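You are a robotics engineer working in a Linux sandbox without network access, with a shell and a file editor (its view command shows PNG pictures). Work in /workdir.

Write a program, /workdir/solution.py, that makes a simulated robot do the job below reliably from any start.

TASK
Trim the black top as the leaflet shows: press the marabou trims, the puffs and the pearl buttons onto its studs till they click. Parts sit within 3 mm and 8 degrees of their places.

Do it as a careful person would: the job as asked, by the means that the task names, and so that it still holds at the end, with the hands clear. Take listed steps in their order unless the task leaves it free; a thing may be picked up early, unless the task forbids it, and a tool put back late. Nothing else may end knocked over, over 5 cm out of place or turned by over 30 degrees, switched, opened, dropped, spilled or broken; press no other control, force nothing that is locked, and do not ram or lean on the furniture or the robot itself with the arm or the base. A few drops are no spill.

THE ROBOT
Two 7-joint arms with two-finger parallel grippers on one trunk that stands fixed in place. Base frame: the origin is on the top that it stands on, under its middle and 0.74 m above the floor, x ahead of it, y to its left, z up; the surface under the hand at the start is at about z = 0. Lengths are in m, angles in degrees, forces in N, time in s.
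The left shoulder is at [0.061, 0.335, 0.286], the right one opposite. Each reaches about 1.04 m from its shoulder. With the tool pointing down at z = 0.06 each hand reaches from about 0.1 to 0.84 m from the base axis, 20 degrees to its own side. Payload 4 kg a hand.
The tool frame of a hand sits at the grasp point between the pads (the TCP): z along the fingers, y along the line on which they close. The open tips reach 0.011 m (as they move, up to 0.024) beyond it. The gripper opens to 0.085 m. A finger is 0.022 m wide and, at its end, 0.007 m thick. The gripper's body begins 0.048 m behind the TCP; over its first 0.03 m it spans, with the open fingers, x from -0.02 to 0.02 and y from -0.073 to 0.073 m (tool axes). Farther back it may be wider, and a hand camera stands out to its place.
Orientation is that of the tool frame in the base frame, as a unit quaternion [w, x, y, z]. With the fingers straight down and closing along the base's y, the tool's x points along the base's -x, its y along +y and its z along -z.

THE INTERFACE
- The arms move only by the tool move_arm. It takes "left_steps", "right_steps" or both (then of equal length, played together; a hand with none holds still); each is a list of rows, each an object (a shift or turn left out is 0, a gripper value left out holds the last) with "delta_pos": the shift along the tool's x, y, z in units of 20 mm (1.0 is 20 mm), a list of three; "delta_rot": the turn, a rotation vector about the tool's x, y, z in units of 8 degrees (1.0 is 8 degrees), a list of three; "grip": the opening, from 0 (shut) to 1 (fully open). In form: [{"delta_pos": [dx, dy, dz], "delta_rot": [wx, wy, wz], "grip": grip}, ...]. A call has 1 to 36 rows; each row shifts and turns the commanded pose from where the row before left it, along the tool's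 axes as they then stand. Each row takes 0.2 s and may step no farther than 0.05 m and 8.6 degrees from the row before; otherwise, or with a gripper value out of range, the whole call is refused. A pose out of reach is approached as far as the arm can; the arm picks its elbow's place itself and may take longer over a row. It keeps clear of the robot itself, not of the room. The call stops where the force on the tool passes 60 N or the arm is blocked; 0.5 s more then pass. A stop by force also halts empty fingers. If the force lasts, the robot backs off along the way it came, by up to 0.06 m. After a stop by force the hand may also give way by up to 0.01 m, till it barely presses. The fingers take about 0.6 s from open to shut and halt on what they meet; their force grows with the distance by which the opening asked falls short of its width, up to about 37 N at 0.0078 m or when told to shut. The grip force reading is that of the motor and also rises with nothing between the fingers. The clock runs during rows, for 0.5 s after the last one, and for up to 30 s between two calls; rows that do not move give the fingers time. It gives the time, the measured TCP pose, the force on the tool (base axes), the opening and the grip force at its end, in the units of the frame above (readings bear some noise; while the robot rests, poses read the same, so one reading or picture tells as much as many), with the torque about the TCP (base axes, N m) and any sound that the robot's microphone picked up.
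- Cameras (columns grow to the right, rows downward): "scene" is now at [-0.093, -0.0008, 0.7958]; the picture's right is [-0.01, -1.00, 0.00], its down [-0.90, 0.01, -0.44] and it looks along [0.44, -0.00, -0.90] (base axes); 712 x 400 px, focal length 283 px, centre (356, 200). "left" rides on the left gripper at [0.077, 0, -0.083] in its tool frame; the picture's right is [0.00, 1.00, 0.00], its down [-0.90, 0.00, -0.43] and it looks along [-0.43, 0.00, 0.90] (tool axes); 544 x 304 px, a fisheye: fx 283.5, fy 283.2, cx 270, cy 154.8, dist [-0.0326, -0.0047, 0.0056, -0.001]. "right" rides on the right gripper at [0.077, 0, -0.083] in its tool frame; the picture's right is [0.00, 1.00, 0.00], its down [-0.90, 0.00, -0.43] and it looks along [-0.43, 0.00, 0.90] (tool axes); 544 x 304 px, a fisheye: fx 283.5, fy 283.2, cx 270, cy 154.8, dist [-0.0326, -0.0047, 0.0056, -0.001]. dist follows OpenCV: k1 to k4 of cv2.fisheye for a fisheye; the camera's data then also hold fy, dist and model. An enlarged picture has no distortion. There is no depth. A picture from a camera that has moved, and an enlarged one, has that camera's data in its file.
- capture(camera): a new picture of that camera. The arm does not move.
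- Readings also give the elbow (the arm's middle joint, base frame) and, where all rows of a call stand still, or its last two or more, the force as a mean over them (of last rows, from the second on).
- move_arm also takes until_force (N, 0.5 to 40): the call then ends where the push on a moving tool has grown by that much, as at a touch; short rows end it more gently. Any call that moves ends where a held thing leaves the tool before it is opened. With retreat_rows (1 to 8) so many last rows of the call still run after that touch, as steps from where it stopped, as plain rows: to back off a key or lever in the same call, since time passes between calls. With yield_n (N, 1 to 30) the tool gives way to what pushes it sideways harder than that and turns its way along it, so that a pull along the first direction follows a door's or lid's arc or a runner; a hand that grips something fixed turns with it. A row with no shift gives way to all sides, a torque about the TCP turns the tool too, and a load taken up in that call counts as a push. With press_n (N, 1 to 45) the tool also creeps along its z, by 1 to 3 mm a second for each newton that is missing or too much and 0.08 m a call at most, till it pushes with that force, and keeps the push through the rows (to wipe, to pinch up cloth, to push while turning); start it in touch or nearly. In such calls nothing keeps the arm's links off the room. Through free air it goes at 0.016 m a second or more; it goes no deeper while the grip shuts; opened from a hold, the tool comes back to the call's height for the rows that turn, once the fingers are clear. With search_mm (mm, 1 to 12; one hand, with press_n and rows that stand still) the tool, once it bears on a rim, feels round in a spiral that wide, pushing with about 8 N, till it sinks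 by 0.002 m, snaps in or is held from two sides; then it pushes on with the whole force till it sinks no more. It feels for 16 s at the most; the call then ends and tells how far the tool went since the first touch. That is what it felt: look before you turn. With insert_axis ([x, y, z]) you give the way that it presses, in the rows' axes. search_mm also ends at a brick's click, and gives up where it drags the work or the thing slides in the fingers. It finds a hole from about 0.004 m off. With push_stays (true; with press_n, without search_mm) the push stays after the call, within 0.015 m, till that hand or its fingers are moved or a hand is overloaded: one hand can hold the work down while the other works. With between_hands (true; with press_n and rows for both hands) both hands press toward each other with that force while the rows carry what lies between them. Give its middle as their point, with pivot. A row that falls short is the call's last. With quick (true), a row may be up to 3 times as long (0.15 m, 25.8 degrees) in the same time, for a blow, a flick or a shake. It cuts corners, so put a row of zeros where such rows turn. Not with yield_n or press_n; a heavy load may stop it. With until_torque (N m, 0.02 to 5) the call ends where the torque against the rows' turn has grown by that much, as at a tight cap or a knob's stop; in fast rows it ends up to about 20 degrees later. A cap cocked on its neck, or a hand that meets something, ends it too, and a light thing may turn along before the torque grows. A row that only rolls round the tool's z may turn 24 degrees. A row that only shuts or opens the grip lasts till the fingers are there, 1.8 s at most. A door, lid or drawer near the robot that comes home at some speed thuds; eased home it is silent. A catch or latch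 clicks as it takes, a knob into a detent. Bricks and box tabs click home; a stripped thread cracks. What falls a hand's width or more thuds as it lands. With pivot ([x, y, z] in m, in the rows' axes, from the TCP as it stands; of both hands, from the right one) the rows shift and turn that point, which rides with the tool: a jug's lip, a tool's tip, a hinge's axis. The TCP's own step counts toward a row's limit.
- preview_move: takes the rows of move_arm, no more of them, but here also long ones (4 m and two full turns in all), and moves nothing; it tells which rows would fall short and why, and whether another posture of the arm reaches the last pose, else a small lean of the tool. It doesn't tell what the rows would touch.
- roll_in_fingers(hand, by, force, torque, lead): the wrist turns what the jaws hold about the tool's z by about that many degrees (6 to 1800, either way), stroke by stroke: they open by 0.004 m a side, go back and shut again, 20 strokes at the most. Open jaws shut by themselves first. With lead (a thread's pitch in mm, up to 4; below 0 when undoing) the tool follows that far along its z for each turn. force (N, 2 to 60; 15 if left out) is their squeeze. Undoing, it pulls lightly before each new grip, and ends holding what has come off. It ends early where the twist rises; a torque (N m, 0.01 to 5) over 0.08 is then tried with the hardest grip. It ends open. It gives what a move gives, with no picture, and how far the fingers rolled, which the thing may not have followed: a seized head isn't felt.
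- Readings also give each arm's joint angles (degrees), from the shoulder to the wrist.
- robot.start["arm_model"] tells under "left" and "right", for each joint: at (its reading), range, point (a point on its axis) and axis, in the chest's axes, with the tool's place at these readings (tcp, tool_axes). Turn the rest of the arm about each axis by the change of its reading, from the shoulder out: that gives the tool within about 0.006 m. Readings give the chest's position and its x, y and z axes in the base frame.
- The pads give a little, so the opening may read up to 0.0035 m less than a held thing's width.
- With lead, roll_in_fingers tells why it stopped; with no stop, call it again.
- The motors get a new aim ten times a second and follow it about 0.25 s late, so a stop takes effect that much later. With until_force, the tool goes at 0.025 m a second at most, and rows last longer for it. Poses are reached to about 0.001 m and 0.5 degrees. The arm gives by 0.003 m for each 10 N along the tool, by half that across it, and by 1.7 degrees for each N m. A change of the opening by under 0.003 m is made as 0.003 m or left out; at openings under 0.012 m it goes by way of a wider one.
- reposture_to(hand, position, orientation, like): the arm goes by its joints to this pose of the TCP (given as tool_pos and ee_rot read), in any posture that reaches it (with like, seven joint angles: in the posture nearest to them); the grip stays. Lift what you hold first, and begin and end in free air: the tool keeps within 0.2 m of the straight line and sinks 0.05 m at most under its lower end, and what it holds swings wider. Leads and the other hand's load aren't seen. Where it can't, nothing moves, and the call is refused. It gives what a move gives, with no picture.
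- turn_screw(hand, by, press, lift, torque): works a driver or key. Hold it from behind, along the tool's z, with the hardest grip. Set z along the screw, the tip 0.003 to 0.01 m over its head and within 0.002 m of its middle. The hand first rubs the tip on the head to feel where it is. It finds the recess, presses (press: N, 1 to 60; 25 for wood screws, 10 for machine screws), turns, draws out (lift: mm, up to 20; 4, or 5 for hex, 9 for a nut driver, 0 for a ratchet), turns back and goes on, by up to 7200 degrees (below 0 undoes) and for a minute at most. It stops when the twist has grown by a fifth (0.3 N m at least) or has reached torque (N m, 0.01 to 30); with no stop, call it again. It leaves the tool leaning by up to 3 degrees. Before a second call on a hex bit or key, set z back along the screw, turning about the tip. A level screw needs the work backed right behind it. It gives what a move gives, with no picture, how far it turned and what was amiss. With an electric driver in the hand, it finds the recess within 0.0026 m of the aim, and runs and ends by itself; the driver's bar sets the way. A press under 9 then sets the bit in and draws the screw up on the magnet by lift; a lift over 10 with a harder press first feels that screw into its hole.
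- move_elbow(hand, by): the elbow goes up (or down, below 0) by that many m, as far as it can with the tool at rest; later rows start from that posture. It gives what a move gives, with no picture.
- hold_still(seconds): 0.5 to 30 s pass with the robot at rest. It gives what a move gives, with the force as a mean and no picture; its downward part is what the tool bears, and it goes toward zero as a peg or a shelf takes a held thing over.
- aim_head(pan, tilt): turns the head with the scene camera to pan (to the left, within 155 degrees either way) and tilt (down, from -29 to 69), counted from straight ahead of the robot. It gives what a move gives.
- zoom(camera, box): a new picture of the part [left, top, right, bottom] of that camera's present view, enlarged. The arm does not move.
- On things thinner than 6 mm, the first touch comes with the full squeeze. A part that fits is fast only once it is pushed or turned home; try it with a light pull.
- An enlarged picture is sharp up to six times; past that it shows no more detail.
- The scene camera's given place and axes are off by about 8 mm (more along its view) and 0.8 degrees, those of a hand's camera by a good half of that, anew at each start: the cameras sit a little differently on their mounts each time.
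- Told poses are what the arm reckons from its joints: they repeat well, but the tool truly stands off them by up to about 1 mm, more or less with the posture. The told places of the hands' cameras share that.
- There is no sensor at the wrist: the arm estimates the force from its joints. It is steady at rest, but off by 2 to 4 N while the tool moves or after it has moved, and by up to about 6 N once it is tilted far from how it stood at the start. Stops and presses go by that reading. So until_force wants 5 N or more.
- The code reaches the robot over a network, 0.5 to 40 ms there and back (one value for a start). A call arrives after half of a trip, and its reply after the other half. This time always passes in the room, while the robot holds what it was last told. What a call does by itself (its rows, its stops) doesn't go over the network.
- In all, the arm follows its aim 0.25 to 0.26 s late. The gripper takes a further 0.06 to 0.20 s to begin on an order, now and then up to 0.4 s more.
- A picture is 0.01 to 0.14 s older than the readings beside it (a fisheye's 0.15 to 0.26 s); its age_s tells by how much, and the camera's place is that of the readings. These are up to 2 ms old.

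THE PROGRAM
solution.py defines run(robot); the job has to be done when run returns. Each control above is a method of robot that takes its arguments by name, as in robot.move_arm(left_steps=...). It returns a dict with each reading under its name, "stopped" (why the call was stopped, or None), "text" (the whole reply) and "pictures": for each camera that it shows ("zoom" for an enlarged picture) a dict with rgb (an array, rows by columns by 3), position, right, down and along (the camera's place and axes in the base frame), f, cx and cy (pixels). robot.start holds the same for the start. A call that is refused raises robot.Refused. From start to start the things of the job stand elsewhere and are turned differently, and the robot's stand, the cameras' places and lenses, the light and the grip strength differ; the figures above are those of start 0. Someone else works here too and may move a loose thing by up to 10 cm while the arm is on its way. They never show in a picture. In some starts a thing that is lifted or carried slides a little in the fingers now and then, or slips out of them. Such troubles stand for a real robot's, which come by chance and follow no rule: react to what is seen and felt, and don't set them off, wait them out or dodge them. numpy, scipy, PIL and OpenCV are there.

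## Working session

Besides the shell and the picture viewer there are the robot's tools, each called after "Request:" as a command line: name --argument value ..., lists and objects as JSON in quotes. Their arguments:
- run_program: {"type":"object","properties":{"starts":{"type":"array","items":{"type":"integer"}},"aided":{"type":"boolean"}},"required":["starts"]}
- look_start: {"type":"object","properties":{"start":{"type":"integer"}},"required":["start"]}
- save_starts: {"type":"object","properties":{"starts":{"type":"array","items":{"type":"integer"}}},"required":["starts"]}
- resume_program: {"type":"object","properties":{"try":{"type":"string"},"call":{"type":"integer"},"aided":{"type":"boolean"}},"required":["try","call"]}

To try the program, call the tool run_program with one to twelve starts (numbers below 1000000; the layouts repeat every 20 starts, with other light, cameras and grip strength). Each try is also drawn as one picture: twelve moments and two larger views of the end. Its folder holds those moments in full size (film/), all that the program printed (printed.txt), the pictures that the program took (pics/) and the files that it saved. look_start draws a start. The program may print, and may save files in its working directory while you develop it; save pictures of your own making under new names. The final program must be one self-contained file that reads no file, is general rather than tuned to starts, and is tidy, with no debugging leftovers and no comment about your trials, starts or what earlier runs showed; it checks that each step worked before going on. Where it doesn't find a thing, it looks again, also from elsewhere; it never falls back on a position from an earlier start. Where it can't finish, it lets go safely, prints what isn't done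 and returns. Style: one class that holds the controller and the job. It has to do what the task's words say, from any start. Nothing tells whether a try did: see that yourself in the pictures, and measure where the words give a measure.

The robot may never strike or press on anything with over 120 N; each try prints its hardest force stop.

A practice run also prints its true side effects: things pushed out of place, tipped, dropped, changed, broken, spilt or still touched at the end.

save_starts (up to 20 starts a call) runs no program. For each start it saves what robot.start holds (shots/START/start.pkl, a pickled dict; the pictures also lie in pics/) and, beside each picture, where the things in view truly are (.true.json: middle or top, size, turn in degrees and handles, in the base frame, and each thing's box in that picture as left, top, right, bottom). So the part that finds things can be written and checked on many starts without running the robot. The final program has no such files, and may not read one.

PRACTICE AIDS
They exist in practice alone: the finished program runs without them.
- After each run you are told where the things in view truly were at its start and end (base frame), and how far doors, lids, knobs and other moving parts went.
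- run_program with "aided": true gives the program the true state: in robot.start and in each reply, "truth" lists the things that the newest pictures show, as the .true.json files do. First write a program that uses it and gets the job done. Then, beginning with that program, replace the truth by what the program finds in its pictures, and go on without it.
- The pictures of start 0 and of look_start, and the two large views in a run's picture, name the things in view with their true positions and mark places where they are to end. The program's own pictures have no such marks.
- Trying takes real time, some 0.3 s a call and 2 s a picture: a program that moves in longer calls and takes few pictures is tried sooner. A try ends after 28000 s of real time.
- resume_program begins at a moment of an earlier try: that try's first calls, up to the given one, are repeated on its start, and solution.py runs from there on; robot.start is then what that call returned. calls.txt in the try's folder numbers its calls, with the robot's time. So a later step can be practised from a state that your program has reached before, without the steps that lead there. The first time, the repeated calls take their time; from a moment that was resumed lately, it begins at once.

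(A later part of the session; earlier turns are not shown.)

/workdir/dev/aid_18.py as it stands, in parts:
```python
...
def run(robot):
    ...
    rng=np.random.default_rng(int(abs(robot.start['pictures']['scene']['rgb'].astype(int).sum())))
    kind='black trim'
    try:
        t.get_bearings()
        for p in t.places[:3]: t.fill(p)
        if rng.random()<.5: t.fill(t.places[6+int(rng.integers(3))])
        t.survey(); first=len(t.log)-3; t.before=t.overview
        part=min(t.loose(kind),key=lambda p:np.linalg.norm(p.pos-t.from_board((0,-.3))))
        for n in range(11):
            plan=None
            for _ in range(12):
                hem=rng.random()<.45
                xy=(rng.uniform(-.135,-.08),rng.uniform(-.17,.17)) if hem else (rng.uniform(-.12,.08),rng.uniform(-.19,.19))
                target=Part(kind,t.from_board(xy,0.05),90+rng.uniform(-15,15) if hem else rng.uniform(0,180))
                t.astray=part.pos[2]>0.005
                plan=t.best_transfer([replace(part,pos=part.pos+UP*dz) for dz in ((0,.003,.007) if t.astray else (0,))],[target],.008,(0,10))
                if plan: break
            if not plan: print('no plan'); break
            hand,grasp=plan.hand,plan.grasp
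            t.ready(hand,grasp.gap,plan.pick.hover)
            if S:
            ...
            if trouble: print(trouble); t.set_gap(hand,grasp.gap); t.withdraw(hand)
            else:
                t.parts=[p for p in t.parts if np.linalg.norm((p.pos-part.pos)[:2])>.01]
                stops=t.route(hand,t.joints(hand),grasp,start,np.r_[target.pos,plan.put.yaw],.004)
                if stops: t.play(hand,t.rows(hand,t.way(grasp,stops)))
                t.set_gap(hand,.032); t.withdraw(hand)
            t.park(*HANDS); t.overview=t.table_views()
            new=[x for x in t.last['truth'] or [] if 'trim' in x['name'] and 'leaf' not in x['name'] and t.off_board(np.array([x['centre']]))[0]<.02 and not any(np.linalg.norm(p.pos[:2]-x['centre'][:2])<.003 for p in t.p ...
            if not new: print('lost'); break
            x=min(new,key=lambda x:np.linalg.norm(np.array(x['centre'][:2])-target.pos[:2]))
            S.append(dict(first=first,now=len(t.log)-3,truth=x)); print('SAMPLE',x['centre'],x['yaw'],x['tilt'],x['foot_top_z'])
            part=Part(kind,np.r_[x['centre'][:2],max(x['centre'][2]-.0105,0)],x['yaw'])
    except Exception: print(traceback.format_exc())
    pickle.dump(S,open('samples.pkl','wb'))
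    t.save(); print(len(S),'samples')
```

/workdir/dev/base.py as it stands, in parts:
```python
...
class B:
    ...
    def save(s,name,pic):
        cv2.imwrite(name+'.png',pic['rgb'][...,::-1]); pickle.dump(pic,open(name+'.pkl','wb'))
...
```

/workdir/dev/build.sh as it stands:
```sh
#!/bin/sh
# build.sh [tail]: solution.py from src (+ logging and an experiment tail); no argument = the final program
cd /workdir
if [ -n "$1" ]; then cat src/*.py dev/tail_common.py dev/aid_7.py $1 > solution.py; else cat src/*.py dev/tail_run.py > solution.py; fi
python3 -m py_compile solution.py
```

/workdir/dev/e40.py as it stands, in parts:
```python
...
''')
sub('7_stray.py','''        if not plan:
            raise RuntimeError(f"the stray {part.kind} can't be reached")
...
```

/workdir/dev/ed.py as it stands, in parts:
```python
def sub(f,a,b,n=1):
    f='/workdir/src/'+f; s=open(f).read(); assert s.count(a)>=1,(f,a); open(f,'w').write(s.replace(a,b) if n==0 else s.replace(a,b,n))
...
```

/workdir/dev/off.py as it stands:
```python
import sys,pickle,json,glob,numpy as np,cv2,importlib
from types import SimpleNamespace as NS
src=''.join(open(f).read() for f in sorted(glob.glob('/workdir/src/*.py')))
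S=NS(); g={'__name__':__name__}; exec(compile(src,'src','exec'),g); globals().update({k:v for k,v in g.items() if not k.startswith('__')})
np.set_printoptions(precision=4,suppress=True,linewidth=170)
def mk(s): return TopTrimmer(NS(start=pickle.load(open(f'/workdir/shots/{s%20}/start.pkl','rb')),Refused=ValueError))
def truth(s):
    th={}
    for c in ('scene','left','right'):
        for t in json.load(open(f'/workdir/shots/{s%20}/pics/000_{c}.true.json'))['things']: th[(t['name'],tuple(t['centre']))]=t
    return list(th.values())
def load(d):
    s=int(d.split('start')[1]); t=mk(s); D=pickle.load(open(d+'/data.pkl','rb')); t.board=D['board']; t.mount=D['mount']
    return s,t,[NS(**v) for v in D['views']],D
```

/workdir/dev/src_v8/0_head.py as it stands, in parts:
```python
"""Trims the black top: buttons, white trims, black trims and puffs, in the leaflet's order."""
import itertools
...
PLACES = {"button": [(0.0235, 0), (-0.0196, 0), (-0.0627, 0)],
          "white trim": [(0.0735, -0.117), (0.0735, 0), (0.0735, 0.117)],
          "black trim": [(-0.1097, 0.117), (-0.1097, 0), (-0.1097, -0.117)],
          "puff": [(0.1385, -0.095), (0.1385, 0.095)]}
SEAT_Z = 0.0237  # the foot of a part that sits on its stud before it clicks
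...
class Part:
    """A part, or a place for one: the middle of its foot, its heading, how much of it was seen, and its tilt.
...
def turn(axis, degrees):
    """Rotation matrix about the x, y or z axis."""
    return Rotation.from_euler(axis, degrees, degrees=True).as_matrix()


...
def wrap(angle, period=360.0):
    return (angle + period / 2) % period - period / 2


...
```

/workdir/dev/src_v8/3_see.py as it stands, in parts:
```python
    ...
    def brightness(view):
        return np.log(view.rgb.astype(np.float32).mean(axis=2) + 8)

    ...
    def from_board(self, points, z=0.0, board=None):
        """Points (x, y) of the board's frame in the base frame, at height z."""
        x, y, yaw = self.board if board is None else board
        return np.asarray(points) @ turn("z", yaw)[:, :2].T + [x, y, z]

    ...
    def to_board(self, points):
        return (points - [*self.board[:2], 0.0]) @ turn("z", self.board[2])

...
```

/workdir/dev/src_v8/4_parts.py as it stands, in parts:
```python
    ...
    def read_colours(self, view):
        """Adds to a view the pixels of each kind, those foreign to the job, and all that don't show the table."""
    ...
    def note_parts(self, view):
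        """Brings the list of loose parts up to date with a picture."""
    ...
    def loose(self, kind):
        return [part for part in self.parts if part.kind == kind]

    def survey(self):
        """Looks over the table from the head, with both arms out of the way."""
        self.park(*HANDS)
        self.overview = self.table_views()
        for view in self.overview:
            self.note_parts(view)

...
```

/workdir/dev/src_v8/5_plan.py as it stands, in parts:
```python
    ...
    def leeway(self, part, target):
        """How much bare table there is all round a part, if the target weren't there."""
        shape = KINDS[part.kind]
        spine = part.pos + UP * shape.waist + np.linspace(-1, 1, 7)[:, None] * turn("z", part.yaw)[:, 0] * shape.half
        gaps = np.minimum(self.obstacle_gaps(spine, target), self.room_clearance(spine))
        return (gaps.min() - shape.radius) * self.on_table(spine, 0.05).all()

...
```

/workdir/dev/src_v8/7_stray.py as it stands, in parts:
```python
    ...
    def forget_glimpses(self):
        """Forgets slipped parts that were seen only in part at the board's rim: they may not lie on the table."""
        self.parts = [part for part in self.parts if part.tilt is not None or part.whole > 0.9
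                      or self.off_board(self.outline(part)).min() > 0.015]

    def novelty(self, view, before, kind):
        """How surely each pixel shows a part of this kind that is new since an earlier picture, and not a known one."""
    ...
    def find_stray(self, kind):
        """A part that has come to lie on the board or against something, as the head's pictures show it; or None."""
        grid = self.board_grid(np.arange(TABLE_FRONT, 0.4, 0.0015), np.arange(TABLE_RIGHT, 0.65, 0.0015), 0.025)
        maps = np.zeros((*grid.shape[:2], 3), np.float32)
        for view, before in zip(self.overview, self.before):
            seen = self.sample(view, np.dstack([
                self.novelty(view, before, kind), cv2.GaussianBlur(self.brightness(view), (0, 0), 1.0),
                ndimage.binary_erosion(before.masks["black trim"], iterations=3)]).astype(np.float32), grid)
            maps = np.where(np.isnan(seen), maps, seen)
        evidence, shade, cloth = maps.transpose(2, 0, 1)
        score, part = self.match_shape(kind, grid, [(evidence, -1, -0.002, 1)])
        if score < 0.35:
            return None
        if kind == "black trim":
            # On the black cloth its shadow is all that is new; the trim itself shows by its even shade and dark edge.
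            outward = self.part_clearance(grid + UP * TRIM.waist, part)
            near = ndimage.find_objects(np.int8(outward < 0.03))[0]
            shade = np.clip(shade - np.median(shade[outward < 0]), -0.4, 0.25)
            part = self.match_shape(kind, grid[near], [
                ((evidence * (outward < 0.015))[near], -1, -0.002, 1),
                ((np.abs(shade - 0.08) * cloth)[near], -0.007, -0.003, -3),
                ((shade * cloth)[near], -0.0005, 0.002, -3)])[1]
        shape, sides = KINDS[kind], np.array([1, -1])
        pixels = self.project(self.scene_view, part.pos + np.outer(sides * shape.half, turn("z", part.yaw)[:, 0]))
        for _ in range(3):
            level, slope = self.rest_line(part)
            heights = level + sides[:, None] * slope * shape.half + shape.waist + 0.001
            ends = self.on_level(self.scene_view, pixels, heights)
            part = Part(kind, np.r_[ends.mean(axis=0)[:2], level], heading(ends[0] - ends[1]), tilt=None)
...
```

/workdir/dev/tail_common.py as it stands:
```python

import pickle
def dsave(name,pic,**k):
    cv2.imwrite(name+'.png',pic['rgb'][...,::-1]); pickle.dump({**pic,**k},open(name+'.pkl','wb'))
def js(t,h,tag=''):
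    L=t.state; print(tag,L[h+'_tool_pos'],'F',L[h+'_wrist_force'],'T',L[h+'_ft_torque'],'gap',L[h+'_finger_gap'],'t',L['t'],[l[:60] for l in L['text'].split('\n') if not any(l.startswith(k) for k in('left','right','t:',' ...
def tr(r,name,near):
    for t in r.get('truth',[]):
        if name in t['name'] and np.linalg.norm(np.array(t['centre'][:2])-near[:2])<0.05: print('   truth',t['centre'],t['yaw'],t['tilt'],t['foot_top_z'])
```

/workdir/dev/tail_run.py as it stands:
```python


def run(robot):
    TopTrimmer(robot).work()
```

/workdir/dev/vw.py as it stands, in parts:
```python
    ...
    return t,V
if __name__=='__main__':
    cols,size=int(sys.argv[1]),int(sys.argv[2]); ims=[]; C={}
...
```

Request:
run_program --starts '[128,24]' --aided true

```text
start 128: the program ran to its end; ended at 392 s after 261 calls; force stops 0; side effects: none; picture: runs/051_start128/film.png
truly, at the start (base frame, m): marabou trim middle [0.408, 0.402, 0.01], turned 174.0 degrees; marabou trim middle [0.289, 0.265, 0.01], turned -81.0 degrees; marabou trim middle [0.417, 0.305, 0.01], turned -80.0 degrees; marabou trim middle [0.236, -0.439, 0.01], turned -167.0 degrees; marabou trim middle [0.233, -0.349, 0.01], turned -180.0 degrees; marabou trim middle [0.578, -0.485, 0.01], turned -144.0 degrees; marabou puff middle [0.489, 0.201, 0.014], turned -90.0 degrees; marabou puff middle [0.571, 0.269, 0.014], turned -126.0 degrees; pearl button middle [0.447, -0.294, 0.007], turned 27.0 degrees; pearl button middle [0.491, -0.343, 0.007], turned 165.0 degrees; pearl button middle [0.406, -0.448, 0.007], turned 178.0 degrees; trimming leaflet middle [0.636, -0.037, 0.133], turned -90.0 degrees
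truly, at the end (base frame, m): marabou trim middle [0.408, 0.402, 0.01], turned 174.0 degrees; marabou trim middle [0.289, 0.265, 0.01], turned -81.0 degrees; marabou trim middle [0.417, 0.305, 0.01], turned -80.0 degrees; marabou trim middle [0.236, -0.439, 0.01], turned -167.0 degrees; marabou trim middle [0.177, -0.096, 0.01], turned -98.0 degrees; marabou trim middle [0.257, -0.167, 0.032], turned -90.0 degrees; marabou puff middle [0.489, 0.201, 0.014], turned -90.0 degrees; marabou puff middle [0.571, 0.269, 0.014], turned -126.0 degrees; pearl button middle [0.304, -0.05, 0.029], turned 26.0 degrees; pearl button middle [0.347, -0.05, 0.029], turned 165.0 degrees; pearl button middle [0.39, -0.05, 0.029], turned 178.0 degrees
 grip None gap 0.0156 force 38.9
lost
                                                                                                                                                                                                                                                                                                                                                                                                                                                                                                                                                                                                                                                                                                                                                                                                                                                                                                                                                                                                                                                                                                                                                                                                                                                                                                                                                                                                                                                                                                                                                                                                                                                                               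                                                                                                                                                                                                                                                                                                                                                                                                                                                                                                                                                                                                                                                                                                                                                                                                                                                                   .
5 samples

start 24: the program ran to its end; ended at 280 s after 168 calls; force stops 0; side effects: none; picture: runs/051_start24/film.png
truly, at the start (base frame, m): marabou trim middle [0.358, 0.426, 0.01], turned 73.0 degrees; marabou trim middle [0.414, 0.283, 0.01], turned 88.0 degrees; marabou trim middle [0.501, 0.269, 0.01], turned -179.0 degrees; marabou trim middle [0.647, -0.392, 0.01], turned 73.0 degrees; marabou trim middle [0.431, -0.401, 0.01], turned -79.0 degrees; marabou trim middle [0.261, -0.366, 0.01], turned -177.0 degrees; marabou puff middle [0.484, 0.331, 0.014], turned -100.0 degrees; marabou puff middle [0.541, 0.373, 0.014], turned 163.0 degrees; pearl button middle [0.133, -0.191, 0.007], turned 108.0 degrees; pearl button middle [0.166, -0.099, 0.007], turned -31.0 degrees; pearl button middle [0.257, -0.26, 0.007], turned -108.0 degrees; trimming leaflet middle [0.644, 0.0, 0.133], turned -90.0 degrees
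truly, at the end (base frame, m): marabou trim middle [0.358, 0.426, 0.01], turned 73.0 degrees; marabou trim middle [0.414, 0.283, 0.01], turned 88.0 degrees; marabou trim middle [0.501, 0.269, 0.01], turned -179.0 degrees; marabou trim middle [0.647, -0.392, 0.01], turned 73.0 degrees; marabou trim middle [0.203, 0.138, 0.01], turned 97.0 degrees; marabou trim middle [0.261, -0.366, 0.01], turned -177.0 degrees; marabou puff middle [0.484, 0.331, 0.014], turned -100.0 degrees; marabou puff middle [0.541, 0.373, 0.014], turned 163.0 degrees; pearl button middle [0.304, 0.0, 0.029], turned 109.0 degrees; pearl button middle [0.347, 0.0, 0.029], turned -33.0 degrees; pearl button middle [0.39, 0.0, 0.029], turned -108.0 degrees
] grip None gap 0.022 force 37.2
lost
                                                                                                                                                                                                                                                                                                                                                                                                                                                                                                                                                                                                                                                                                                                                                                                                                                                                                                                                                                                                                                                                                                                                                                                                                                                                                                                                                                                                                                                                                                                                                                                                                                                                                        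                                                                                                                                                                                                                                                                                                                                                                                                                                                                                                                                                                                                                                                                                                                                                                                                                                                          .
2 samples
```

```bash
cd /workdir && python3 - <<'E'
f='dev/aid_18.py'; s=open(f).read()
s=s.replace("rng.uniform(-.135,-.08)","rng.uniform(-.122,-.08)")
s=s.replace("if not new: print('lost'); break","""if not new:
                print('lost'); t.parts=[p for p in t.parts if p.kind!=kind]; t.dropped={kind}; t.survey(); t.dropped=set()
                if not t.loose(kind): break
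                part=min(t.loose(kind),key=lambda p:-t.leeway(p,p)*(p.whole>.9)); t.parts=[p for p in t.parts if p is not part]; fresh=True; continue
            fresh=False""")
s=s.replace("        for n in range(11):","        fresh=True; t.parts.remove(part)\n        for n in range(13):").replace("            if S:\n","            if not fresh:\n")
s=s.replace("t.save(); print(len(S),'samples')","print(len(S),'samples'); t.save()")
open(f,'w').write(s)
E
sh dev/build.sh dev/aid_18.py
```

```text
(no output)
```

Request:
run_program --starts '[100,101,102,105,106,108,109,113,116,118]' --aided true

```text
start 100: the program ran to its end; ended at 859 s after 543 calls; force stops 1, the hardest at 60 N; side effects: none; picture: runs/052_start100/film.png
truly, at the start (base frame, m): marabou trim middle [0.488, 0.183, 0.01], turned -113.0 degrees; marabou trim middle [0.209, 0.356, 0.01], turned -85.0 degrees; marabou trim middle [0.073, 0.143, 0.01], turned -21.0 degrees; marabou trim middle [0.253, -0.394, 0.01], turned -121.0 degrees; marabou trim middle [0.404, -0.474, 0.01], turned -160.0 degrees; marabou trim middle [0.422, -0.353, 0.01], turned 3.0 degrees; marabou puff middle [0.574, 0.28, 0.014], turned 133.0 degrees; marabou puff middle [0.57, 0.178, 0.014], turned -155.0 degrees; pearl button middle [0.354, -0.411, 0.007], turned 139.0 degrees; pearl button middle [0.492, -0.41, 0.007], turned 142.0 degrees; pearl button middle [0.638, -0.393, 0.007], turned -49.0 degrees; trimming leaflet middle [0.594, -0.1, 0.133], turned -90.0 degrees
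truly, at the end (base frame, m): marabou trim middle [0.488, 0.183, 0.01], turned -113.0 degrees; marabou trim middle [0.209, 0.356, 0.01], turned -85.0 degrees; marabou trim middle [0.073, 0.143, 0.01], turned -21.0 degrees; marabou trim middle [0.144, -0.213, 0.011], turned -95.0 degrees; marabou trim middle [0.23, 0.076, 0.032], turned 110.0 degrees; marabou trim middle [0.207, 0.017, 0.032], turned 90.0 degrees; marabou puff middle [0.574, 0.28, 0.014], turned 133.0 degrees; marabou puff middle [0.57, 0.178, 0.014], turned -155.0 degrees; pearl button middle [0.297, -0.1, 0.029], turned 138.0 degrees; pearl button middle [0.34, -0.1, 0.029], turned 141.0 degrees; pearl button middle [0.254, -0.1, 0.029], turned -52.0 degrees
032] 110.0 135 [0.017, 0.046]
no plan
7 samples
                                                                                                                                                                                                                                                                                                                                                                                                                                                                                                                                                                                                                                                                                                                                                                                                                                                                                                                                                                                                                                                                                                                                                                                                                                                                                                                                                                                                                                                                                                                                                                                                                                                                           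                                                                                                                                                                                                                                                                                                                                                                                                                                                                                                                                                                                                                                                                                                                                                                                                                                                                       .

start 101: the program ran to its end; ended at 471 s after 300 calls; force stops 0; side effects: none; picture: runs/052_start101/film.png
truly, at the start (base frame, m): marabou trim middle [0.197, 0.482, 0.01], turned -94.0 degrees; marabou trim middle [0.655, 0.481, 0.01], turned 0.0 degrees; marabou trim middle [0.488, 0.612, 0.01], turned -87.0 degrees; marabou trim middle [0.568, -0.185, 0.01], turned 70.0 degrees; marabou trim middle [0.123, 0.044, 0.01], turned -136.0 degrees; marabou trim middle [0.146, -0.175, 0.01], turned -116.0 degrees; marabou puff middle [0.572, 0.546, 0.014], turned 97.0 degrees; marabou puff middle [0.597, 0.628, 0.014], turned -149.0 degrees; pearl button middle [0.353, -0.134, 0.007], turned 85.0 degrees; pearl button middle [0.499, -0.291, 0.007], turned -173.0 degrees; pearl button middle [0.371, -0.061, 0.007], turned -103.0 degrees; trimming leaflet middle [0.637, 0.229, 0.133], turned -88.0 degrees
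truly, at the end (base frame, m): 
ne gap 0.0221 force 39.6
lost
no plan
7 samples
                                                                                                                                                                                                                                                                                                                                                                                                                                                                                                                                                                                                                                                                                                                                                                                                                                                                                                                                                                                                                                                                                                                                                                                                                                                                                                                                                                                                                                                                                                                                                                                                                                                                                                                                                                                                                                                                                                                                                                                                                                                                                                                                                                                                                                                                                                                                                                                                            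                                                                                                                                      .

start 102: the program ran to its end; ended at 432 s after 268 calls; force stops 0; side effects: none; picture: runs/052_start102/film.png
truly, at the start (base frame, m): marabou trim middle [0.24, 0.378, 0.01], turned -116.0 degrees; marabou trim middle [0.332, 0.501, 0.01], turned 68.0 degrees; marabou trim middle [0.495, 0.446, 0.01], turned 119.0 degrees; marabou trim middle [0.537, -0.253, 0.01], turned -74.0 degrees; marabou trim middle [0.322, -0.278, 0.01], turned 96.0 degrees; marabou trim middle [0.396, -0.409, 0.01], turned 86.0 degrees; marabou puff middle [0.348, 0.381, 0.014], turned -78.0 degrees; marabou puff middle [0.374, 0.316, 0.014], turned 22.0 degrees; pearl button middle [0.458, -0.221, 0.007], turned 171.0 degrees; pearl button middle [0.269, -0.361, 0.007], turned -156.0 degrees; pearl button middle [0.648, -0.262, 0.007], turned -36.0 degrees; trimming leaflet middle [0.594, 0.05, 0.133], turned -90.0 degrees
truly, at the end (base frame, m): 
one gap 0.022 force 34.2
lost
no plan
3 samples
                                                                                                                                                                                                                                                                                                                                                                                                                                                                                                                                                                                                                                                                                                                                                                                                                                                                                                                                                                                                                                                                                                                                                                                                                                                                     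                                                                                                                                                                                                                                                                                                                                                                                                                                                                                                                                                                                                                                                                                                                                                                                                                                                                                                                                                                                                                                                                                                                                                                                                                                                                             .

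start 105: the program ran to its end; ended at 423 s after 254 calls; force stops 1, the hardest at 60 N; side effects: none; picture: runs/052_start105/film.png
truly, at the start (base frame, m): marabou trim middle [0.427, 0.262, 0.01], turned -153.0 degrees; marabou trim middle [0.405, 0.33, 0.01], turned -2.0 degrees; marabou trim middle [0.359, 0.152, 0.01], turned -167.0 degrees; marabou trim middle [0.173, -0.405, 0.01], turned 117.0 degrees; marabou trim middle [0.536, -0.532, 0.01], turned 148.0 degrees; marabou trim middle [0.366, -0.405, 0.01], turned 157.0 degrees; marabou puff middle [0.575, 0.227, 0.014], turned -117.0 degrees; marabou puff middle [0.133, 0.138, 0.014], turned 167.0 degrees; pearl button middle [0.479, -0.358, 0.007], turned -105.0 degrees; pearl button middle [0.534, -0.444, 0.007], turned -26.0 degrees; pearl button middle [0.244, -0.502, 0.007], turned 168.0 degrees; trimming leaflet middle [0.598, -0.102, 0.133], turned -91.0 degrees
truly, at the end (base frame, m): marabou trim middle [0.427, 0.262, 0.01], turned -153.0 degrees; marabou trim middle [0.405, 0.33, 0.01], turned -2.0 degrees; marabou trim middle [0.359, 0.152, 0.01], turned -167.0 degrees; marabou trim middle [0.173, -0.405, 0.01], turned 117.0 degrees; marabou trim middle [0.207, -0.1, 0.032], turned 90.0 degrees; marabou trim middle [0.21, 0.123, 0.012], turned 177.0 degrees; marabou puff middle [0.575, 0.227, 0.014], turned -117.0 degrees; marabou puff middle [0.133, 0.138, 0.014], turned 167.0 degrees; pearl button middle [0.297, -0.1, 0.029], turned -108.0 degrees; pearl button middle [0.34, -0.1, 0.029], turned -26.0 degrees; pearl button middle [0.254, -0.1, 0.029], turned 168.0 degrees
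12] 177.0 110 [-0.002, 0.025]
no plan
3 samples
                                                                                                                                                                                                                                                                                                                                                                                                                                                                                                                                                                                                                                                                                                                                                                                                                                                                                                                                                                                                                                                                                                                                                                                                                                                                                                                                                                                                                                                                                                                                                                                                                                                                                                                                                                                                                                                                                                                                                                                                                                                                                                                                                                                                                                                                                                                                                                                                                                                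                                                                                                  .

start 106: the program ran to its end; ended at 493 s after 344 calls; force stops 0; side effects: none; picture: runs/052_start106/film.png
truly, at the start (base frame, m): marabou trim middle [0.389, 0.425, 0.01], turned 27.0 degrees; marabou trim middle [0.419, 0.29, 0.01], turned -35.0 degrees; marabou trim middle [0.651, 0.44, 0.01], turned 47.0 degrees; marabou trim middle [0.658, -0.413, 0.01], turned -107.0 degrees; marabou trim middle [0.552, -0.352, 0.01], turned 68.0 degrees; marabou trim middle [0.304, -0.341, 0.01], turned 129.0 degrees; marabou puff middle [0.262, 0.284, 0.014], turned -142.0 degrees; marabou puff middle [0.595, 0.327, 0.014], turned 55.0 degrees; pearl button middle [0.408, -0.325, 0.007], turned 153.0 degrees; pearl button middle [0.47, -0.312, 0.007], turned -173.0 degrees; pearl button middle [0.441, -0.478, 0.007], turned -53.0 degrees; trimming leaflet middle [0.637, 0.001, 0.133], turned -89.0 degrees
truly, at the end (base frame, m): marabou trim middle [0.389, 0.425, 0.01], turned 27.0 degrees; marabou trim middle [0.419, 0.29, 0.01], turned -35.0 degrees; marabou trim middle [0.651, 0.44, 0.01], turned 47.0 degrees; marabou trim middle [0.658, -0.413, 0.01], turned -107.0 degrees; marabou trim middle [0.36, 0.015, 0.034], turned -63.0 degrees; marabou trim middle [0.224, -0.363, 0.01], turned 138.0 degrees; marabou puff middle [0.262, 0.284, 0.014], turned -142.0 degrees; marabou puff middle [0.595, 0.327, 0.014], turned 55.0 degrees; pearl button middle [0.304, 0.0, 0.029], turned 153.0 degrees; pearl button middle [0.39, 0.0, 0.029], turned -173.0 degrees; pearl button middle [0.347, 0.0, 0.029], turned -53.0 degrees
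034] -63.0 45 [0.019, 0.048]
no plan
11 samples
                                                                                                                                                                                                                                                                                                                                                                                                                                                                                                                                                                                                                                                                                                                                                                                                                                                                                                                                                                                                                                                                                                                                                                                                                                                                                                                                                                                                                                                                                                                                                                                                                                                                                                                                                                                                                                                                                                                                                                                                                                                                                                                                                                                                                                                                                                                                                                                                                                                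                                                                                                  .

start 108: the program ran to its end; ended at 340 s after 233 calls; force stops 0; side effects: none; picture: runs/052_start108/film.png
truly, at the start (base frame, m): marabou trim middle [0.408, 0.402, 0.01], turned 174.0 degrees; marabou trim middle [0.289, 0.265, 0.01], turned -81.0 degrees; marabou trim middle [0.417, 0.305, 0.01], turned -80.0 degrees; marabou trim middle [0.236, -0.439, 0.01], turned -167.0 degrees; marabou trim middle [0.233, -0.349, 0.01], turned -180.0 degrees; marabou trim middle [0.578, -0.485, 0.01], turned -144.0 degrees; marabou puff middle [0.489, 0.201, 0.014], turned -90.0 degrees; marabou puff middle [0.571, 0.269, 0.014], turned -126.0 degrees; pearl button middle [0.447, -0.294, 0.007], turned 27.0 degrees; pearl button middle [0.491, -0.343, 0.007], turned 165.0 degrees; pearl button middle [0.406, -0.448, 0.007], turned 178.0 degrees; trimming leaflet middle [0.636, -0.037, 0.133], turned -90.0 degrees
truly, at the end (base frame, m): 
ne gap 0.0221 force 48.9
lost
no plan
4 samples
                                                                                                                                                                                                                                                                                                                                                                                                                                                                                                                                                                                                                                                                                                                                                                                                                                                                                                                                                                                                                                                                                                                                                                                                                                                                                                 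                                                                                                                                                                                                                                                                                                                                                                                                                                                                                                                                                                                                                                                                                                                                                                                                                                                                                                                                                                                                                                                                                                                                                                                                                                                 .

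start 109: the program ran to its end; ended at 313 s after 195 calls; force stops 0; side effects: none; picture: runs/052_start109/film.png
truly, at the start (base frame, m): marabou trim middle [0.533, 0.338, 0.01], turned -84.0 degrees; marabou trim middle [0.178, 0.391, 0.01], turned -94.0 degrees; marabou trim middle [0.166, 0.18, 0.01], turned 57.0 degrees; marabou trim middle [0.371, -0.335, 0.01], turned 107.0 degrees; marabou trim middle [0.557, -0.495, 0.01], turned -79.0 degrees; marabou trim middle [0.586, -0.318, 0.01], turned -160.0 degrees; marabou puff middle [0.429, 0.445, 0.014], turned 170.0 degrees; marabou puff middle [0.347, 0.297, 0.014], turned 6.0 degrees; pearl button middle [0.493, -0.321, 0.007], turned -126.0 degrees; pearl button middle [0.523, -0.39, 0.007], turned 59.0 degrees; pearl button middle [0.455, -0.453, 0.007], turned -66.0 degrees; trimming leaflet middle [0.644, 0.0, 0.133], turned -90.0 degrees
truly, at the end (base frame, m): marabou trim middle [0.533, 0.338, 0.01], turned -84.0 degrees; marabou trim middle [0.178, 0.391, 0.01], turned -94.0 degrees; marabou trim middle [0.166, 0.18, 0.01], turned 57.0 degrees; marabou trim middle [0.411, 0.02, 0.032], turned -9.0 degrees; marabou trim middle [0.557, -0.495, 0.01], turned -79.0 degrees; marabou trim middle [0.257, 0.0, 0.032], turned -90.0 degrees; marabou puff middle [0.429, 0.445, 0.014], turned 170.0 degrees; marabou puff middle [0.347, 0.297, 0.014], turned 6.0 degrees; pearl button middle [0.347, 0.0, 0.029], turned -126.0 degrees; pearl button middle [0.39, 0.0, 0.029], turned 59.0 degrees; pearl button middle [0.304, 0.0, 0.029], turned -66.0 degrees
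.032] -9.0 135 [0.017, 0.046]
no plan
3 samples
                                                                                                                                                                                                                                                                                                                                                                                                                                                                                                                                                                                                                                                                                                                                                                                                                                                                                                                                                                                                                                                                                                                                                                                                                                                                                                                                                                                                                                                                                                                                                                                                                                                                                                                                                                                                                                                                                                                                                                                                                                                                                                                                                                                                                                                                                                                                                                                                                                                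                                                                                                  .

start 113: the program ran to its end; ended at 394 s after 246 calls; force stops 0; side effects: none; picture: runs/052_start113/film.png
truly, at the start (base frame, m): marabou trim middle [0.315, 0.379, 0.01], turned -76.0 degrees; marabou trim middle [0.189, 0.365, 0.01], turned 8.0 degrees; marabou trim middle [0.368, 0.557, 0.01], turned 19.0 degrees; marabou trim middle [0.106, -0.253, 0.01], turned -1.0 degrees; marabou trim middle [0.556, -0.263, 0.01], turned 159.0 degrees; marabou trim middle [0.381, -0.388, 0.01], turned 26.0 degrees; marabou puff middle [0.299, 0.481, 0.014], turned -139.0 degrees; marabou puff middle [0.462, 0.325, 0.014], turned 138.0 degrees; pearl button middle [0.322, -0.301, 0.007], turned 102.0 degrees; pearl button middle [0.344, -0.199, 0.007], turned -160.0 degrees; pearl button middle [0.406, -0.24, 0.007], turned -161.0 degrees; trimming leaflet middle [0.594, 0.05, 0.133], turned -90.0 degrees
truly, at the end (base frame, m): marabou trim middle [0.315, 0.379, 0.01], turned -76.0 degrees; marabou trim middle [0.189, 0.365, 0.01], turned 8.0 degrees; marabou trim middle [0.368, 0.557, 0.01], turned 19.0 degrees; marabou trim middle [0.106, -0.253, 0.01], turned -1.0 degrees; marabou trim middle [0.165, 0.089, 0.01], turned -90.0 degrees; marabou trim middle [0.135, 0.097, 0.01], turned -82.0 degrees; marabou puff middle [0.299, 0.481, 0.014], turned -139.0 degrees; marabou puff middle [0.462, 0.325, 0.014], turned 138.0 degrees; pearl button middle [0.34, 0.05, 0.029], turned 101.0 degrees; pearl button middle [0.254, 0.05, 0.029], turned -159.0 degrees; pearl button middle [0.297, 0.05, 0.029], turned -161.0 degrees
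 0.01] -90.0 180 [0.0, 0.019]
no plan
5 samples
                                                                                                                                                                                                                                                                                                                                                                                                                                                                                                                                                                                                                                                                                                                                                                                                                                                                                                                                                                                                                                                                                                                                                                                                                                                                                                                                                                                                                                                                                                                                                                                                                                                                                                                                                                                                                                                                                                                                                                                                                                                                                                                                                                                                                                                                                                                                                                                                                                                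                                                                                                  .

start 116: the program ran to its end; ended at 290 s after 181 calls; force stops 0; side effects: none; picture: runs/052_start116/film.png
truly, at the start (base frame, m): marabou trim middle [0.488, 0.251, 0.01], turned -11.0 degrees; marabou trim middle [0.373, 0.338, 0.01], turned 126.0 degrees; marabou trim middle [0.541, 0.423, 0.01], turned -65.0 degrees; marabou trim middle [0.292, -0.434, 0.01], turned -175.0 degrees; marabou trim middle [0.44, -0.314, 0.01], turned -26.0 degrees; marabou trim middle [0.615, -0.306, 0.01], turned -32.0 degrees; marabou puff middle [0.626, 0.306, 0.014], turned 56.0 degrees; marabou puff middle [0.477, 0.321, 0.014], turned 1.0 degrees; pearl button middle [0.165, -0.241, 0.007], turned -107.0 degrees; pearl button middle [0.474, -0.247, 0.007], turned 168.0 degrees; pearl button middle [0.531, -0.254, 0.007], turned -77.0 degrees; trimming leaflet middle [0.594, 0.0, 0.133], turned -90.0 degrees
truly, at the end (base frame, m): marabou trim middle [0.488, 0.251, 0.01], turned -11.0 degrees; marabou trim middle [0.373, 0.338, 0.01], turned 126.0 degrees; marabou trim middle [0.541, 0.423, 0.01], turned -65.0 degrees; marabou trim middle [0.238, 0.102, 0.033], turned 94.0 degrees; marabou trim middle [0.207, 0.117, 0.032], turned 90.0 degrees; marabou trim middle [0.615, -0.306, 0.01], turned -32.0 degrees; marabou puff middle [0.626, 0.306, 0.014], turned 56.0 degrees; marabou puff middle [0.477, 0.321, 0.014], turned 1.0 degrees; pearl button middle [0.254, 0.0, 0.029], turned -100.0 degrees; pearl button middle [0.34, 0.0, 0.029], turned 168.0 degrees; pearl button middle [0.297, 0.0, 0.029], turned -77.0 degrees
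0.033] 94.0 90 [0.022, 0.044]
no plan
2 samples
                                                                                                                                                                                                                                                                                                                                                                                                                                                                                                                                                                                                                                                                                                                                                                                                                                                                                                                                                                                                                                                                                                                                                                                                                                                                                                                                                                                                                                                                                                                                                                                                                                                                                                                                                                                                                                                                                                                                                                                                                                                                                                                                                                                                                                                                                                                                                                                                                                                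                                                                                                  .

start 118: the program ran to its end; ended at 581 s after 351 calls; force stops 0; side effects: none; picture: runs/052_start118/film.png
truly, at the start (base frame, m): marabou trim middle [0.318, 0.417, 0.01], turned -155.0 degrees; marabou trim middle [0.339, 0.537, 0.01], turned -85.0 degrees; marabou trim middle [0.443, 0.439, 0.01], turned -111.0 degrees; marabou trim middle [0.257, -0.227, 0.01], turned -86.0 degrees; marabou trim middle [0.286, -0.404, 0.01], turned 34.0 degrees; marabou trim middle [0.335, -0.248, 0.01], turned -100.0 degrees; marabou puff middle [0.53, 0.359, 0.014], turned -65.0 degrees; marabou puff middle [0.153, 0.517, 0.014], turned -56.0 degrees; pearl button middle [0.396, -0.139, 0.007], turned -125.0 degrees; pearl button middle [0.404, -0.273, 0.007], turned 17.0 degrees; pearl button middle [0.456, -0.216, 0.007], turned -73.0 degrees; trimming leaflet middle [0.594, 0.1, 0.133], turned -90.0 degrees
truly, at the end (base frame, m): marabou trim middle [0.318, 0.417, 0.01], turned -155.0 degrees; marabou trim middle [0.339, 0.537, 0.01], turned -85.0 degrees; marabou trim middle [0.443, 0.439, 0.01], turned -111.0 degrees; marabou trim middle [0.257, -0.227, 0.01], turned -86.0 degrees; marabou trim middle [0.286, -0.404, 0.01], turned 34.0 degrees; marabou trim middle [0.162, 0.16, 0.01], turned 87.0 degrees; marabou puff middle [0.53, 0.359, 0.014], turned -65.0 degrees; marabou puff middle [0.153, 0.517, 0.014], turned -56.0 degrees; pearl button middle [0.254, 0.1, 0.029], turned -125.0 degrees; pearl button middle [0.297, 0.1, 0.029], turned 17.0 degrees; pearl button middle [0.34, 0.1, 0.029], turned -73.0 degrees
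grip None gap 0.0218 force 41.2
lost
12 samples
                                                                                                                                                                                                                                                                                                                                                                                                                                                                                                                                                                                                                                                                                                                                                                                                                                                                                                                                                                                                                                                                                                                                                                                                                                                                                                                                                                                                                                                                                                                                                                                                                                                                                                                                                                                                                                                                                                                                                                                                                                                                                                                                                                                                                                                                                                                                                                                                                                                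                                                                                                  .
```

```bash
cd /workdir && sh dev/build.sh; grep -h -B4 -A2 "60 N\|passed" runs/052_start100/printed.txt runs/052_start105/printed.txt | cut -c1-260; cat dev/vw.py | head -20; cat > dev/t60.py <<'E'
# black trims on the board: error of find_stray
from off import *
import os
def samples():
    out=[]
    for d in sorted(glob.glob('/workdir/runs/05[12]_start*'))+sorted(glob.glob('/workdir/runs/05[4-9]_start*')):
        if not os.path.exists(d+'/samples.pkl'): continue
        s,t,V,D=load(d); t.room=NS(**D['room'])
        for v in V[1:7]: t.read_colours(v)
        for n,S in enumerate(pickle.load(open(d+'/samples.pkl','rb'))):
            yield d[-12:].replace('_start','s')+f':{n}',t,V,S
def prep(t,V,S):
    i=S['now']; t.parts=[Part(**p) for p in V[i].parts]; t.placed=[Part(**p) for p in V[i].placed]
    t.scene_view=V[i]; t.dropped={'black trim'}; t.astray=True
    t.overview=V[i:i+3]; t.before=V[S['first']:S['first']+3]
    for v in t.overview+t.before: t.read_colours(v)
    for v in t.overview: t.note_parts(v)
    t.forget_glimpses()
def err(p,x):
    if p is None: return None
    d=(p.pos-x['centre'])@turn('z',x['yaw']); return np.round([d[0]*1000,d[1]*1000,wrap(p.yaw-x['yaw'],180)],1)
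if __name__=='__main__':
    C=[]
    for name,t,V,S in samples():
        prep(t,V,S); x=S['truth']
        if x['centre'][2]<.015: continue
        p=t.find_stray('black trim'); e=err(p,x)
        print(name,t.to_board(np.array(x['centre'])).round(3),x['yaw'],x['tilt'],e,'<<<' if e is None or abs(e[1])>6 or abs(e[0])>15 or abs(e[2])>10 else '',flush=True)
E
cd dev && time python3 t60.py
```

```text
[ 771.1 s] grip None gap 0.0147 force 40.4
SAMPLE [0.269, -0.245, 0.034] -95.0 54 [0.019, 0.048]
[ 794.5 s] grip None gap 0.0213 force 40.8
SAMPLE [0.302, 0.042, 0.032] -151.0 135 [0.017, 0.046]
      ! move_arm 820.1 ['stopped in row 1 (left hand): the force on the tool passed its limit at 60 N (the readings are from after the stop); the commanded pose is now the mea']
[ 820.1 s] grip None gap 0.0164 force 41.0
SAMPLE [0.375, -0.294, 0.029] -166.0 135 [0.015, 0.044]
--
[ 357.2 s] grip None gap 0.022 force 43.7
SAMPLE [0.288, -0.051, 0.031] 138.0 0 [0.022, 0.041]
[ 383.5 s] grip None gap 0.022 force 44.1
SAMPLE [0.258, -0.001, 0.032] -94.0 135 [0.017, 0.046]
      ! move_arm 408.9 ['stopped in row 1 (right hand): the force on the tool passed its limit at 60 N (the readings are from after the stop); the commanded pose is now the me']
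[ 408.9 s] grip None gap 0.016 force 43.4
SAMPLE [0.21, 0.123, 0.012] 177.0 110 [-0.002, 0.025]
# vw.py cols size run:index ... : contact sheet of logged views with masks
from off import *
def ld(d):
    d=glob.glob('/workdir/runs/'+d.replace('s','_start'))[0]; s,t,V,D=load(d); t.room=NS(**D['room']); t.guess=None
    return t,V
if __name__=='__main__':
    cols,size=int(sys.argv[1]),int(sys.argv[2]); ims=[]; C={}
    for a in sys.argv[3:]:
        d,idx=a.split(':')
        if d not in C:
            C[d]=ld(d)
        t,V=C[d]
        for i in idx.split(','):
            m=i.endswith('m'); v=V[int(i.rstrip('m'))]; im=v.rgb[...,::-1].copy()
            if m:
                for u in V[1:7]: t.read_colours(u)
                t.read_colours(v); h=v.hidden; im[h]=im[h]*0.6+[60,0,0]
                for k,c in zip(v.masks,[(0,255,255),(255,255,0),(0,0,255),(255,0,255)]): im[v.masks[k]&~v.foreign]=im[v.masks[k]&~v.foreign]*.5+np.array(c)*.5
                print(d,i,[(p.kind,p.pos[:2].round(4).tolist(),round(p.yaw),round(p.whole,2)) for p in t.find_parts(v)])
            k=size/max(im.shape[:2]); im=cv2.resize(im,None,fx=k,fy=k,interpolation=cv2.INTER_AREA); o=np.zeros((size,size,3),'u1'); o[:im.shape[0],:im.shape[1]]=im[:size,:size]
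051s128:0 [ 0.063 -0.184  0.029] -148.0 0 [ 1.2 -0.2  1. ] 
051s128:1 [ 0.029 -0.09   0.039] -138.0 11 [ 4.4 -2.4  3.6] 
051s128:2 [-0.065 -0.118  0.031] 95.0 180 [ 0.5 -0.3  1. ] 
051s128:3 [-0.097  0.149  0.031] -96.0 180 [1.3 0.6 0. ] 
051s128:4 [-0.123  0.112  0.033] -80.0 121 [-3.1 -1.3 -1. ] 
/051s24:0 [0.076 0.128 0.033] 4.0 7 [ 0.4 -0.7  2.6] 
/051s24:1 [-0.022 -0.168  0.034] 59.0 7 [ 0.8 -0.8  2.2] 
052s100:0 [-0.089  0.023  0.034] 87.0 54 [ 0.1 -1.7 -0.2] 
052s100:1 [-0.044 -0.044  0.033] 37.0 90 [ 2.2 -3.8 -1.2] 
052s100:2 [-0.074 -0.036  0.033] -77.0 115 [-1.2 -1.4 -1.2] 
052s100:3 [-0.047 -0.145  0.034] -95.0 54 [ 3.2  2.5 -1.2] 
052s100:4 [-0.015  0.142  0.032] -151.0 135 [12.2  3.6  3.8] 
052s100:5 [ 0.059 -0.193  0.029] -166.0 135 [ 3.9 -1.5  0.8] 
052s100:6 [-0.087  0.176  0.032] 110.0 135 [-3.8 -2.5  3.8] 
052s101:0 [-0.087  0.091  0.032] 143.0 135 [-1.1 -2.2  0.9] 
052s101:1 [-0.071 -0.144  0.032] -95.0 135 [2.1 2.2 1.9] 
052s101:2 [0.061 0.094 0.031] -89.0 0 [ 1.2 -1.3 -1.1] 
052s101:3 [0.074 0.15  0.031] -94.0 1 [ 0.6  1.3 -2.1] 
052s101:4 [0.059 0.141 0.033] 180.0 25 [-0.4  0.4 -1.5] 
052s101:5 [-0.057 -0.127  0.032] -112.0 135 [ 0.5 -1.4 -2.1] 
052s101:6 [-0.004 -0.18   0.031] -68.0 175 [ 0.1 -2.8 -4.1] 
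052s102:0 [-0.106 -0.059  0.031] 100.0 1 [-0.6 -0.1 -1.1] 
052s102:1 [0.058 0.13  0.031] 122.0 0 [-4.7  2.4  0.9] 
052s102:2 [-0.097  0.022  0.041] 112.0 14 [2.5 1.3 0.8] 
052s105:0 [-0.028  0.048  0.031] 138.0 0 [-0.2 -0.2  0.4] 
052s105:1 [-0.058  0.098  0.032] -94.0 135 [-0.5  0.1  1.4] 
052s106:0 [0.016 0.13  0.039] 65.0 11 [ 3.8 -0.2 -1.4] 
052s106:1 [-0.1    0.119  0.033] 86.0 21 [ 1.4 22.8 -2.2] <<<
052s106:2 [0.006 0.062 0.039] 154.0 8 [ 3.8  0.1 -4.5] 
052s106:3 [0.006 0.176 0.03 ] -131.0 2 [-0.7  2.8  1.8] 
052s106:4 [-0.099  0.185  0.03 ] 138.0 4 [-0.6  0.2  2.8] 
052s106:5 [-0.093 -0.154  0.03 ] 97.0 2 [ 0.3 -0.3 -1.2] 
052s106:6 [-0.001 -0.18   0.032] -176.0 121 [ 3.9 -0.5 -1.2] 
052s106:7 [-0.074  0.097  0.032] -108.0 135 [ 3.6  0.  -0.2] 
052s106:8 [-0.071  0.156  0.03 ] -74.0 2 [1.5 0.1 1.8] 
052s106:9 [0.078 0.103 0.032] -129.0 176 [2.1 2.1 2.8] 
052s106:10 [-0.008  0.015  0.034] -63.0 45 [ 2.9  3.3 -4.1] 
052s108:0 [ 0.072 -0.106  0.034] 110.0 54 [-3.3 -2.4  4. ] 
052s108:1 [-0.087  0.059  0.032] 92.0 135 [ 1.1 -0.2  1. ] 
052s108:2 [-0.039  0.07   0.032] 126.0 127 [ 1.7 -1.  -3. ] 
052s108:3 [-0.088 -0.028  0.031] 84.0 180 [ 0.3 -1.1 -0. ] 
052s109:0 [-0.032  0.08   0.038] -146.0 12 [4.5 0.6 0.8] 
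052s109:1 [-0.061 -0.077  0.031] -68.0 180 [-0.8 -1.7 -1.2] 
052s109:2 [0.045 0.02  0.032] -9.0 135 [ 1.2 -0.3  2.8] 
052s113:0 [ 0.013 -0.163  0.031] -27.0 180 [-0.7 -0.5 -0. ] 
052s113:1 [-0.02  -0.173  0.03 ] -155.0 2 [-0.6  0.8 -1. ] 
052s113:2 [0.036 0.07  0.039] 177.0 20 [-4.2  2.1 -0.9] 
052s113:3 [-0.101 -0.176  0.03 ] 119.0 3 [-3.   1.7 -2. ] 
052s116:0 [-0.038  0.055  0.032] 142.0 135 [ 0.8  0.3 -1. ] 
052s116:1 [-0.079  0.101  0.033] 94.0 90 [ 1.8 -1.6 -1. ] 
052s118:0 [-0.114  0.072  0.034] -82.0 3 [-1.7  1.5 -5. ] 
052s118:1 [ 0.062 -0.152  0.034] -38.0 7 [-0.5 -2.4  0.9] 
052s118:2 [-0.089 -0.156  0.03 ] -77.0 2 [0.9 0.  2. ] 
052s118:3 [-0.003  0.157  0.031] 35.0 0 [-1.5 -0.2  1. ] 
052s118:4 [-0.05   0.076  0.031] -59.0 0 [ 1.6 -1.2  2. ] 
052s118:5 [-0.083 -0.108  0.031] -87.0 0 [1.2 0.1 0. ] 
052s118:6 [-0.059 -0.138  0.031] -13.0 0 [ 0.2 -1.   1. ] 
052s118:7 [-0.069 -0.038  0.036] 53.0 46 [ 2.6 -3.   1. ] 
052s118:8 [-0.001  0.008  0.044] 23.0 108 [-16.8   1.   -5. ] <<<
052s118:9 [-0.094  0.174  0.03 ] -86.0 2 [ 1.8  0.4 -1. ] 
052s118:10 [-0.085 -0.158  0.03 ] 76.0 2 [-2.   0.3 -1. ] 
052s118:11 [ 0.07  -0.061  0.035] -73.0 176 [2.4 1.3 1. ] 
real	2m22.870s
user	2m21.921s
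sys	0m0.910s
```

```bash
cd /workdir && python3 - <<'E'
import sys; sys.path.insert(0,'dev')
from ed import *
f='7_stray.py'
sub(f,"maps = np.zeros((*grid.shape[:2], 3), np.float32)","maps = np.zeros((*grid.shape[:2], 4), np.float32)")
sub(f,"""                self.novelty(view, before, kind), cv2.GaussianBlur(self.brightness(view), (0, 0), 1.0),
""","""                self.novelty(view, before, kind), view.masks[kind], cv2.GaussianBlur(self.brightness(view), (0, 0), 1.0),
""")
sub(f,"evidence, shade, cloth = maps.transpose(2, 0, 1)","evidence, colour, shade, cloth = maps.transpose(2, 0, 1)")
sub(f,"""                ((evidence * (outward < 0.015))[near], -1, -0.002, 1),
""","""                ((evidence * (outward < 0.015) + colour)[near], -1, -0.002, 1),
""")
E
awk 'length>120' src/7_stray.py
cat > dev/t61.py <<'E'
from t60 import *
s,t,V,D=load('/workdir/runs/051_start128'); t.room=NS(**D['room'])
for v in V[1:7]: t.read_colours(v)
ref=[v for v in V if v.camera=='scene'][-1]
def view(n):
    f='/workdir/runs/050_start128/pics/%03d_zoom.'%n; j=json.load(open(f+'json'))
    return NS(camera='scene',rgb=cv2.imread(f+'png')[:,:,::-1].copy(),position=np.array(j['position']),f=j['f'],axes=np.column_stack([j['right'],j['down'],j['along']]),centre=np.array([j['cx'],j['cy']])-.5,tools=ref.tools,joints=ref.joints)
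F=sorted(int(f[-13:-10]) for f in glob.glob('/workdir/runs/050_start128/pics/*_zoom.json') if json.load(open(f))['position'][2]>.7)
b=[n for n in F if n<243][-3:]; t.before=[view(n) for n in b]
t.placed=[Part(k,t.from_board(s,SEAT_Z),90.) for k in ('button','white trim') for s in PLACES[k]]
for n in (260,284,309,332,355,377,400,423,446):
    t.parts=[]; t.dropped={'black trim'}; t.overview=[view(n+i) for i in range(3)]; t.scene_view=t.overview[0]
    for v in t.overview+t.before: t.read_colours(v)
    for v in t.overview: t.note_parts(v)
    t.forget_glimpses(); print(n,t.find_stray('black trim'))
E
cd dev && (python3 t61.py > /tmp/o61 2>&1 &) ; python3 t60.py > /tmp/o60; cat /tmp/o61; python3 - <<'E'
import re,numpy as np
L=open('/tmp/o60').read().splitlines()
E=np.array([[float(x) for x in re.findall(r'\[([^\]]*)\]',l)[1].split()] for l in L]); print(len(E),np.abs(E).mean(0),np.sort(np.abs(E),0)[-4:])
print([l for l in L if '<<<' in l])
E
```

```text
                self.novelty(view, before, kind), view.masks[kind], cv2.GaussianBlur(self.brightness(view), (0, 0), 1.0),
260 Part(kind='black trim', pos=array([0.2649, 0.0554, 0.0215]), yaw=np.float64(87.01534865705244), whole=1.0, tilt=None)
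284 Part(kind='black trim', pos=array([0.2649, 0.0554, 0.0215]), yaw=np.float64(87.01534865705244), whole=1.0, tilt=None)
309 Part(kind='black trim', pos=array([0.2649, 0.0554, 0.0215]), yaw=np.float64(87.01534865705244), whole=1.0, tilt=None)
332 Part(kind='black trim', pos=array([0.2649, 0.0554, 0.0215]), yaw=np.float64(87.01534865705244), whole=1.0, tilt=None)
355 Part(kind='black trim', pos=array([0.2649, 0.0554, 0.0215]), yaw=np.float64(90.01570243938215), whole=1.0, tilt=None)
377 Part(kind='black trim', pos=array([0.2649, 0.0554, 0.0215]), yaw=np.float64(90.01570243938215), whole=1.0, tilt=None)
400 Part(kind='black trim', pos=array([0.2649, 0.0554, 0.0215]), yaw=np.float64(90.01570243938215), whole=1.0, tilt=None)
423 Part(kind='black trim', pos=array([0.2649, 0.0554, 0.0215]), yaw=np.float64(90.01570243938215), whole=1.0, tilt=None)
446 Part(kind='black trim', pos=array([0.2605, 0.0583, 0.0215]), yaw=np.float64(96.01641964284042), whole=1.0, tilt=None)
62 [2.80483871 2.47580645 3.10645161] [[13.3  3.9  4.1]
 [16.6 22.6  4.5]
 [19.  23.3  5. ]
 [20.9 28.8 87.8]]
['051s128:2 [-0.065 -0.118  0.031] 95.0 180 [ 4.  23.3 -2. ] <<<', '052s100:4 [-0.015  0.142  0.032] -151.0 135 [20.9  3.9  3.8] <<<', '052s106:7 [-0.074  0.097  0.032] -108.0 135 [  6.2 -22.6  -0.2] <<<', '052s108:1 [-0.087  0.059  0.032] 92.0 135 [ 13.3 -28.8  87.8] <<<', '052s108:2 [-0.039  0.07   0.032] 126.0 127 [19.  -2.6 -3. ] <<<', '052s118:8 [-0.001  0.008  0.044] 23.0 108 [-16.6  -2.3   1. ] <<<']
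```

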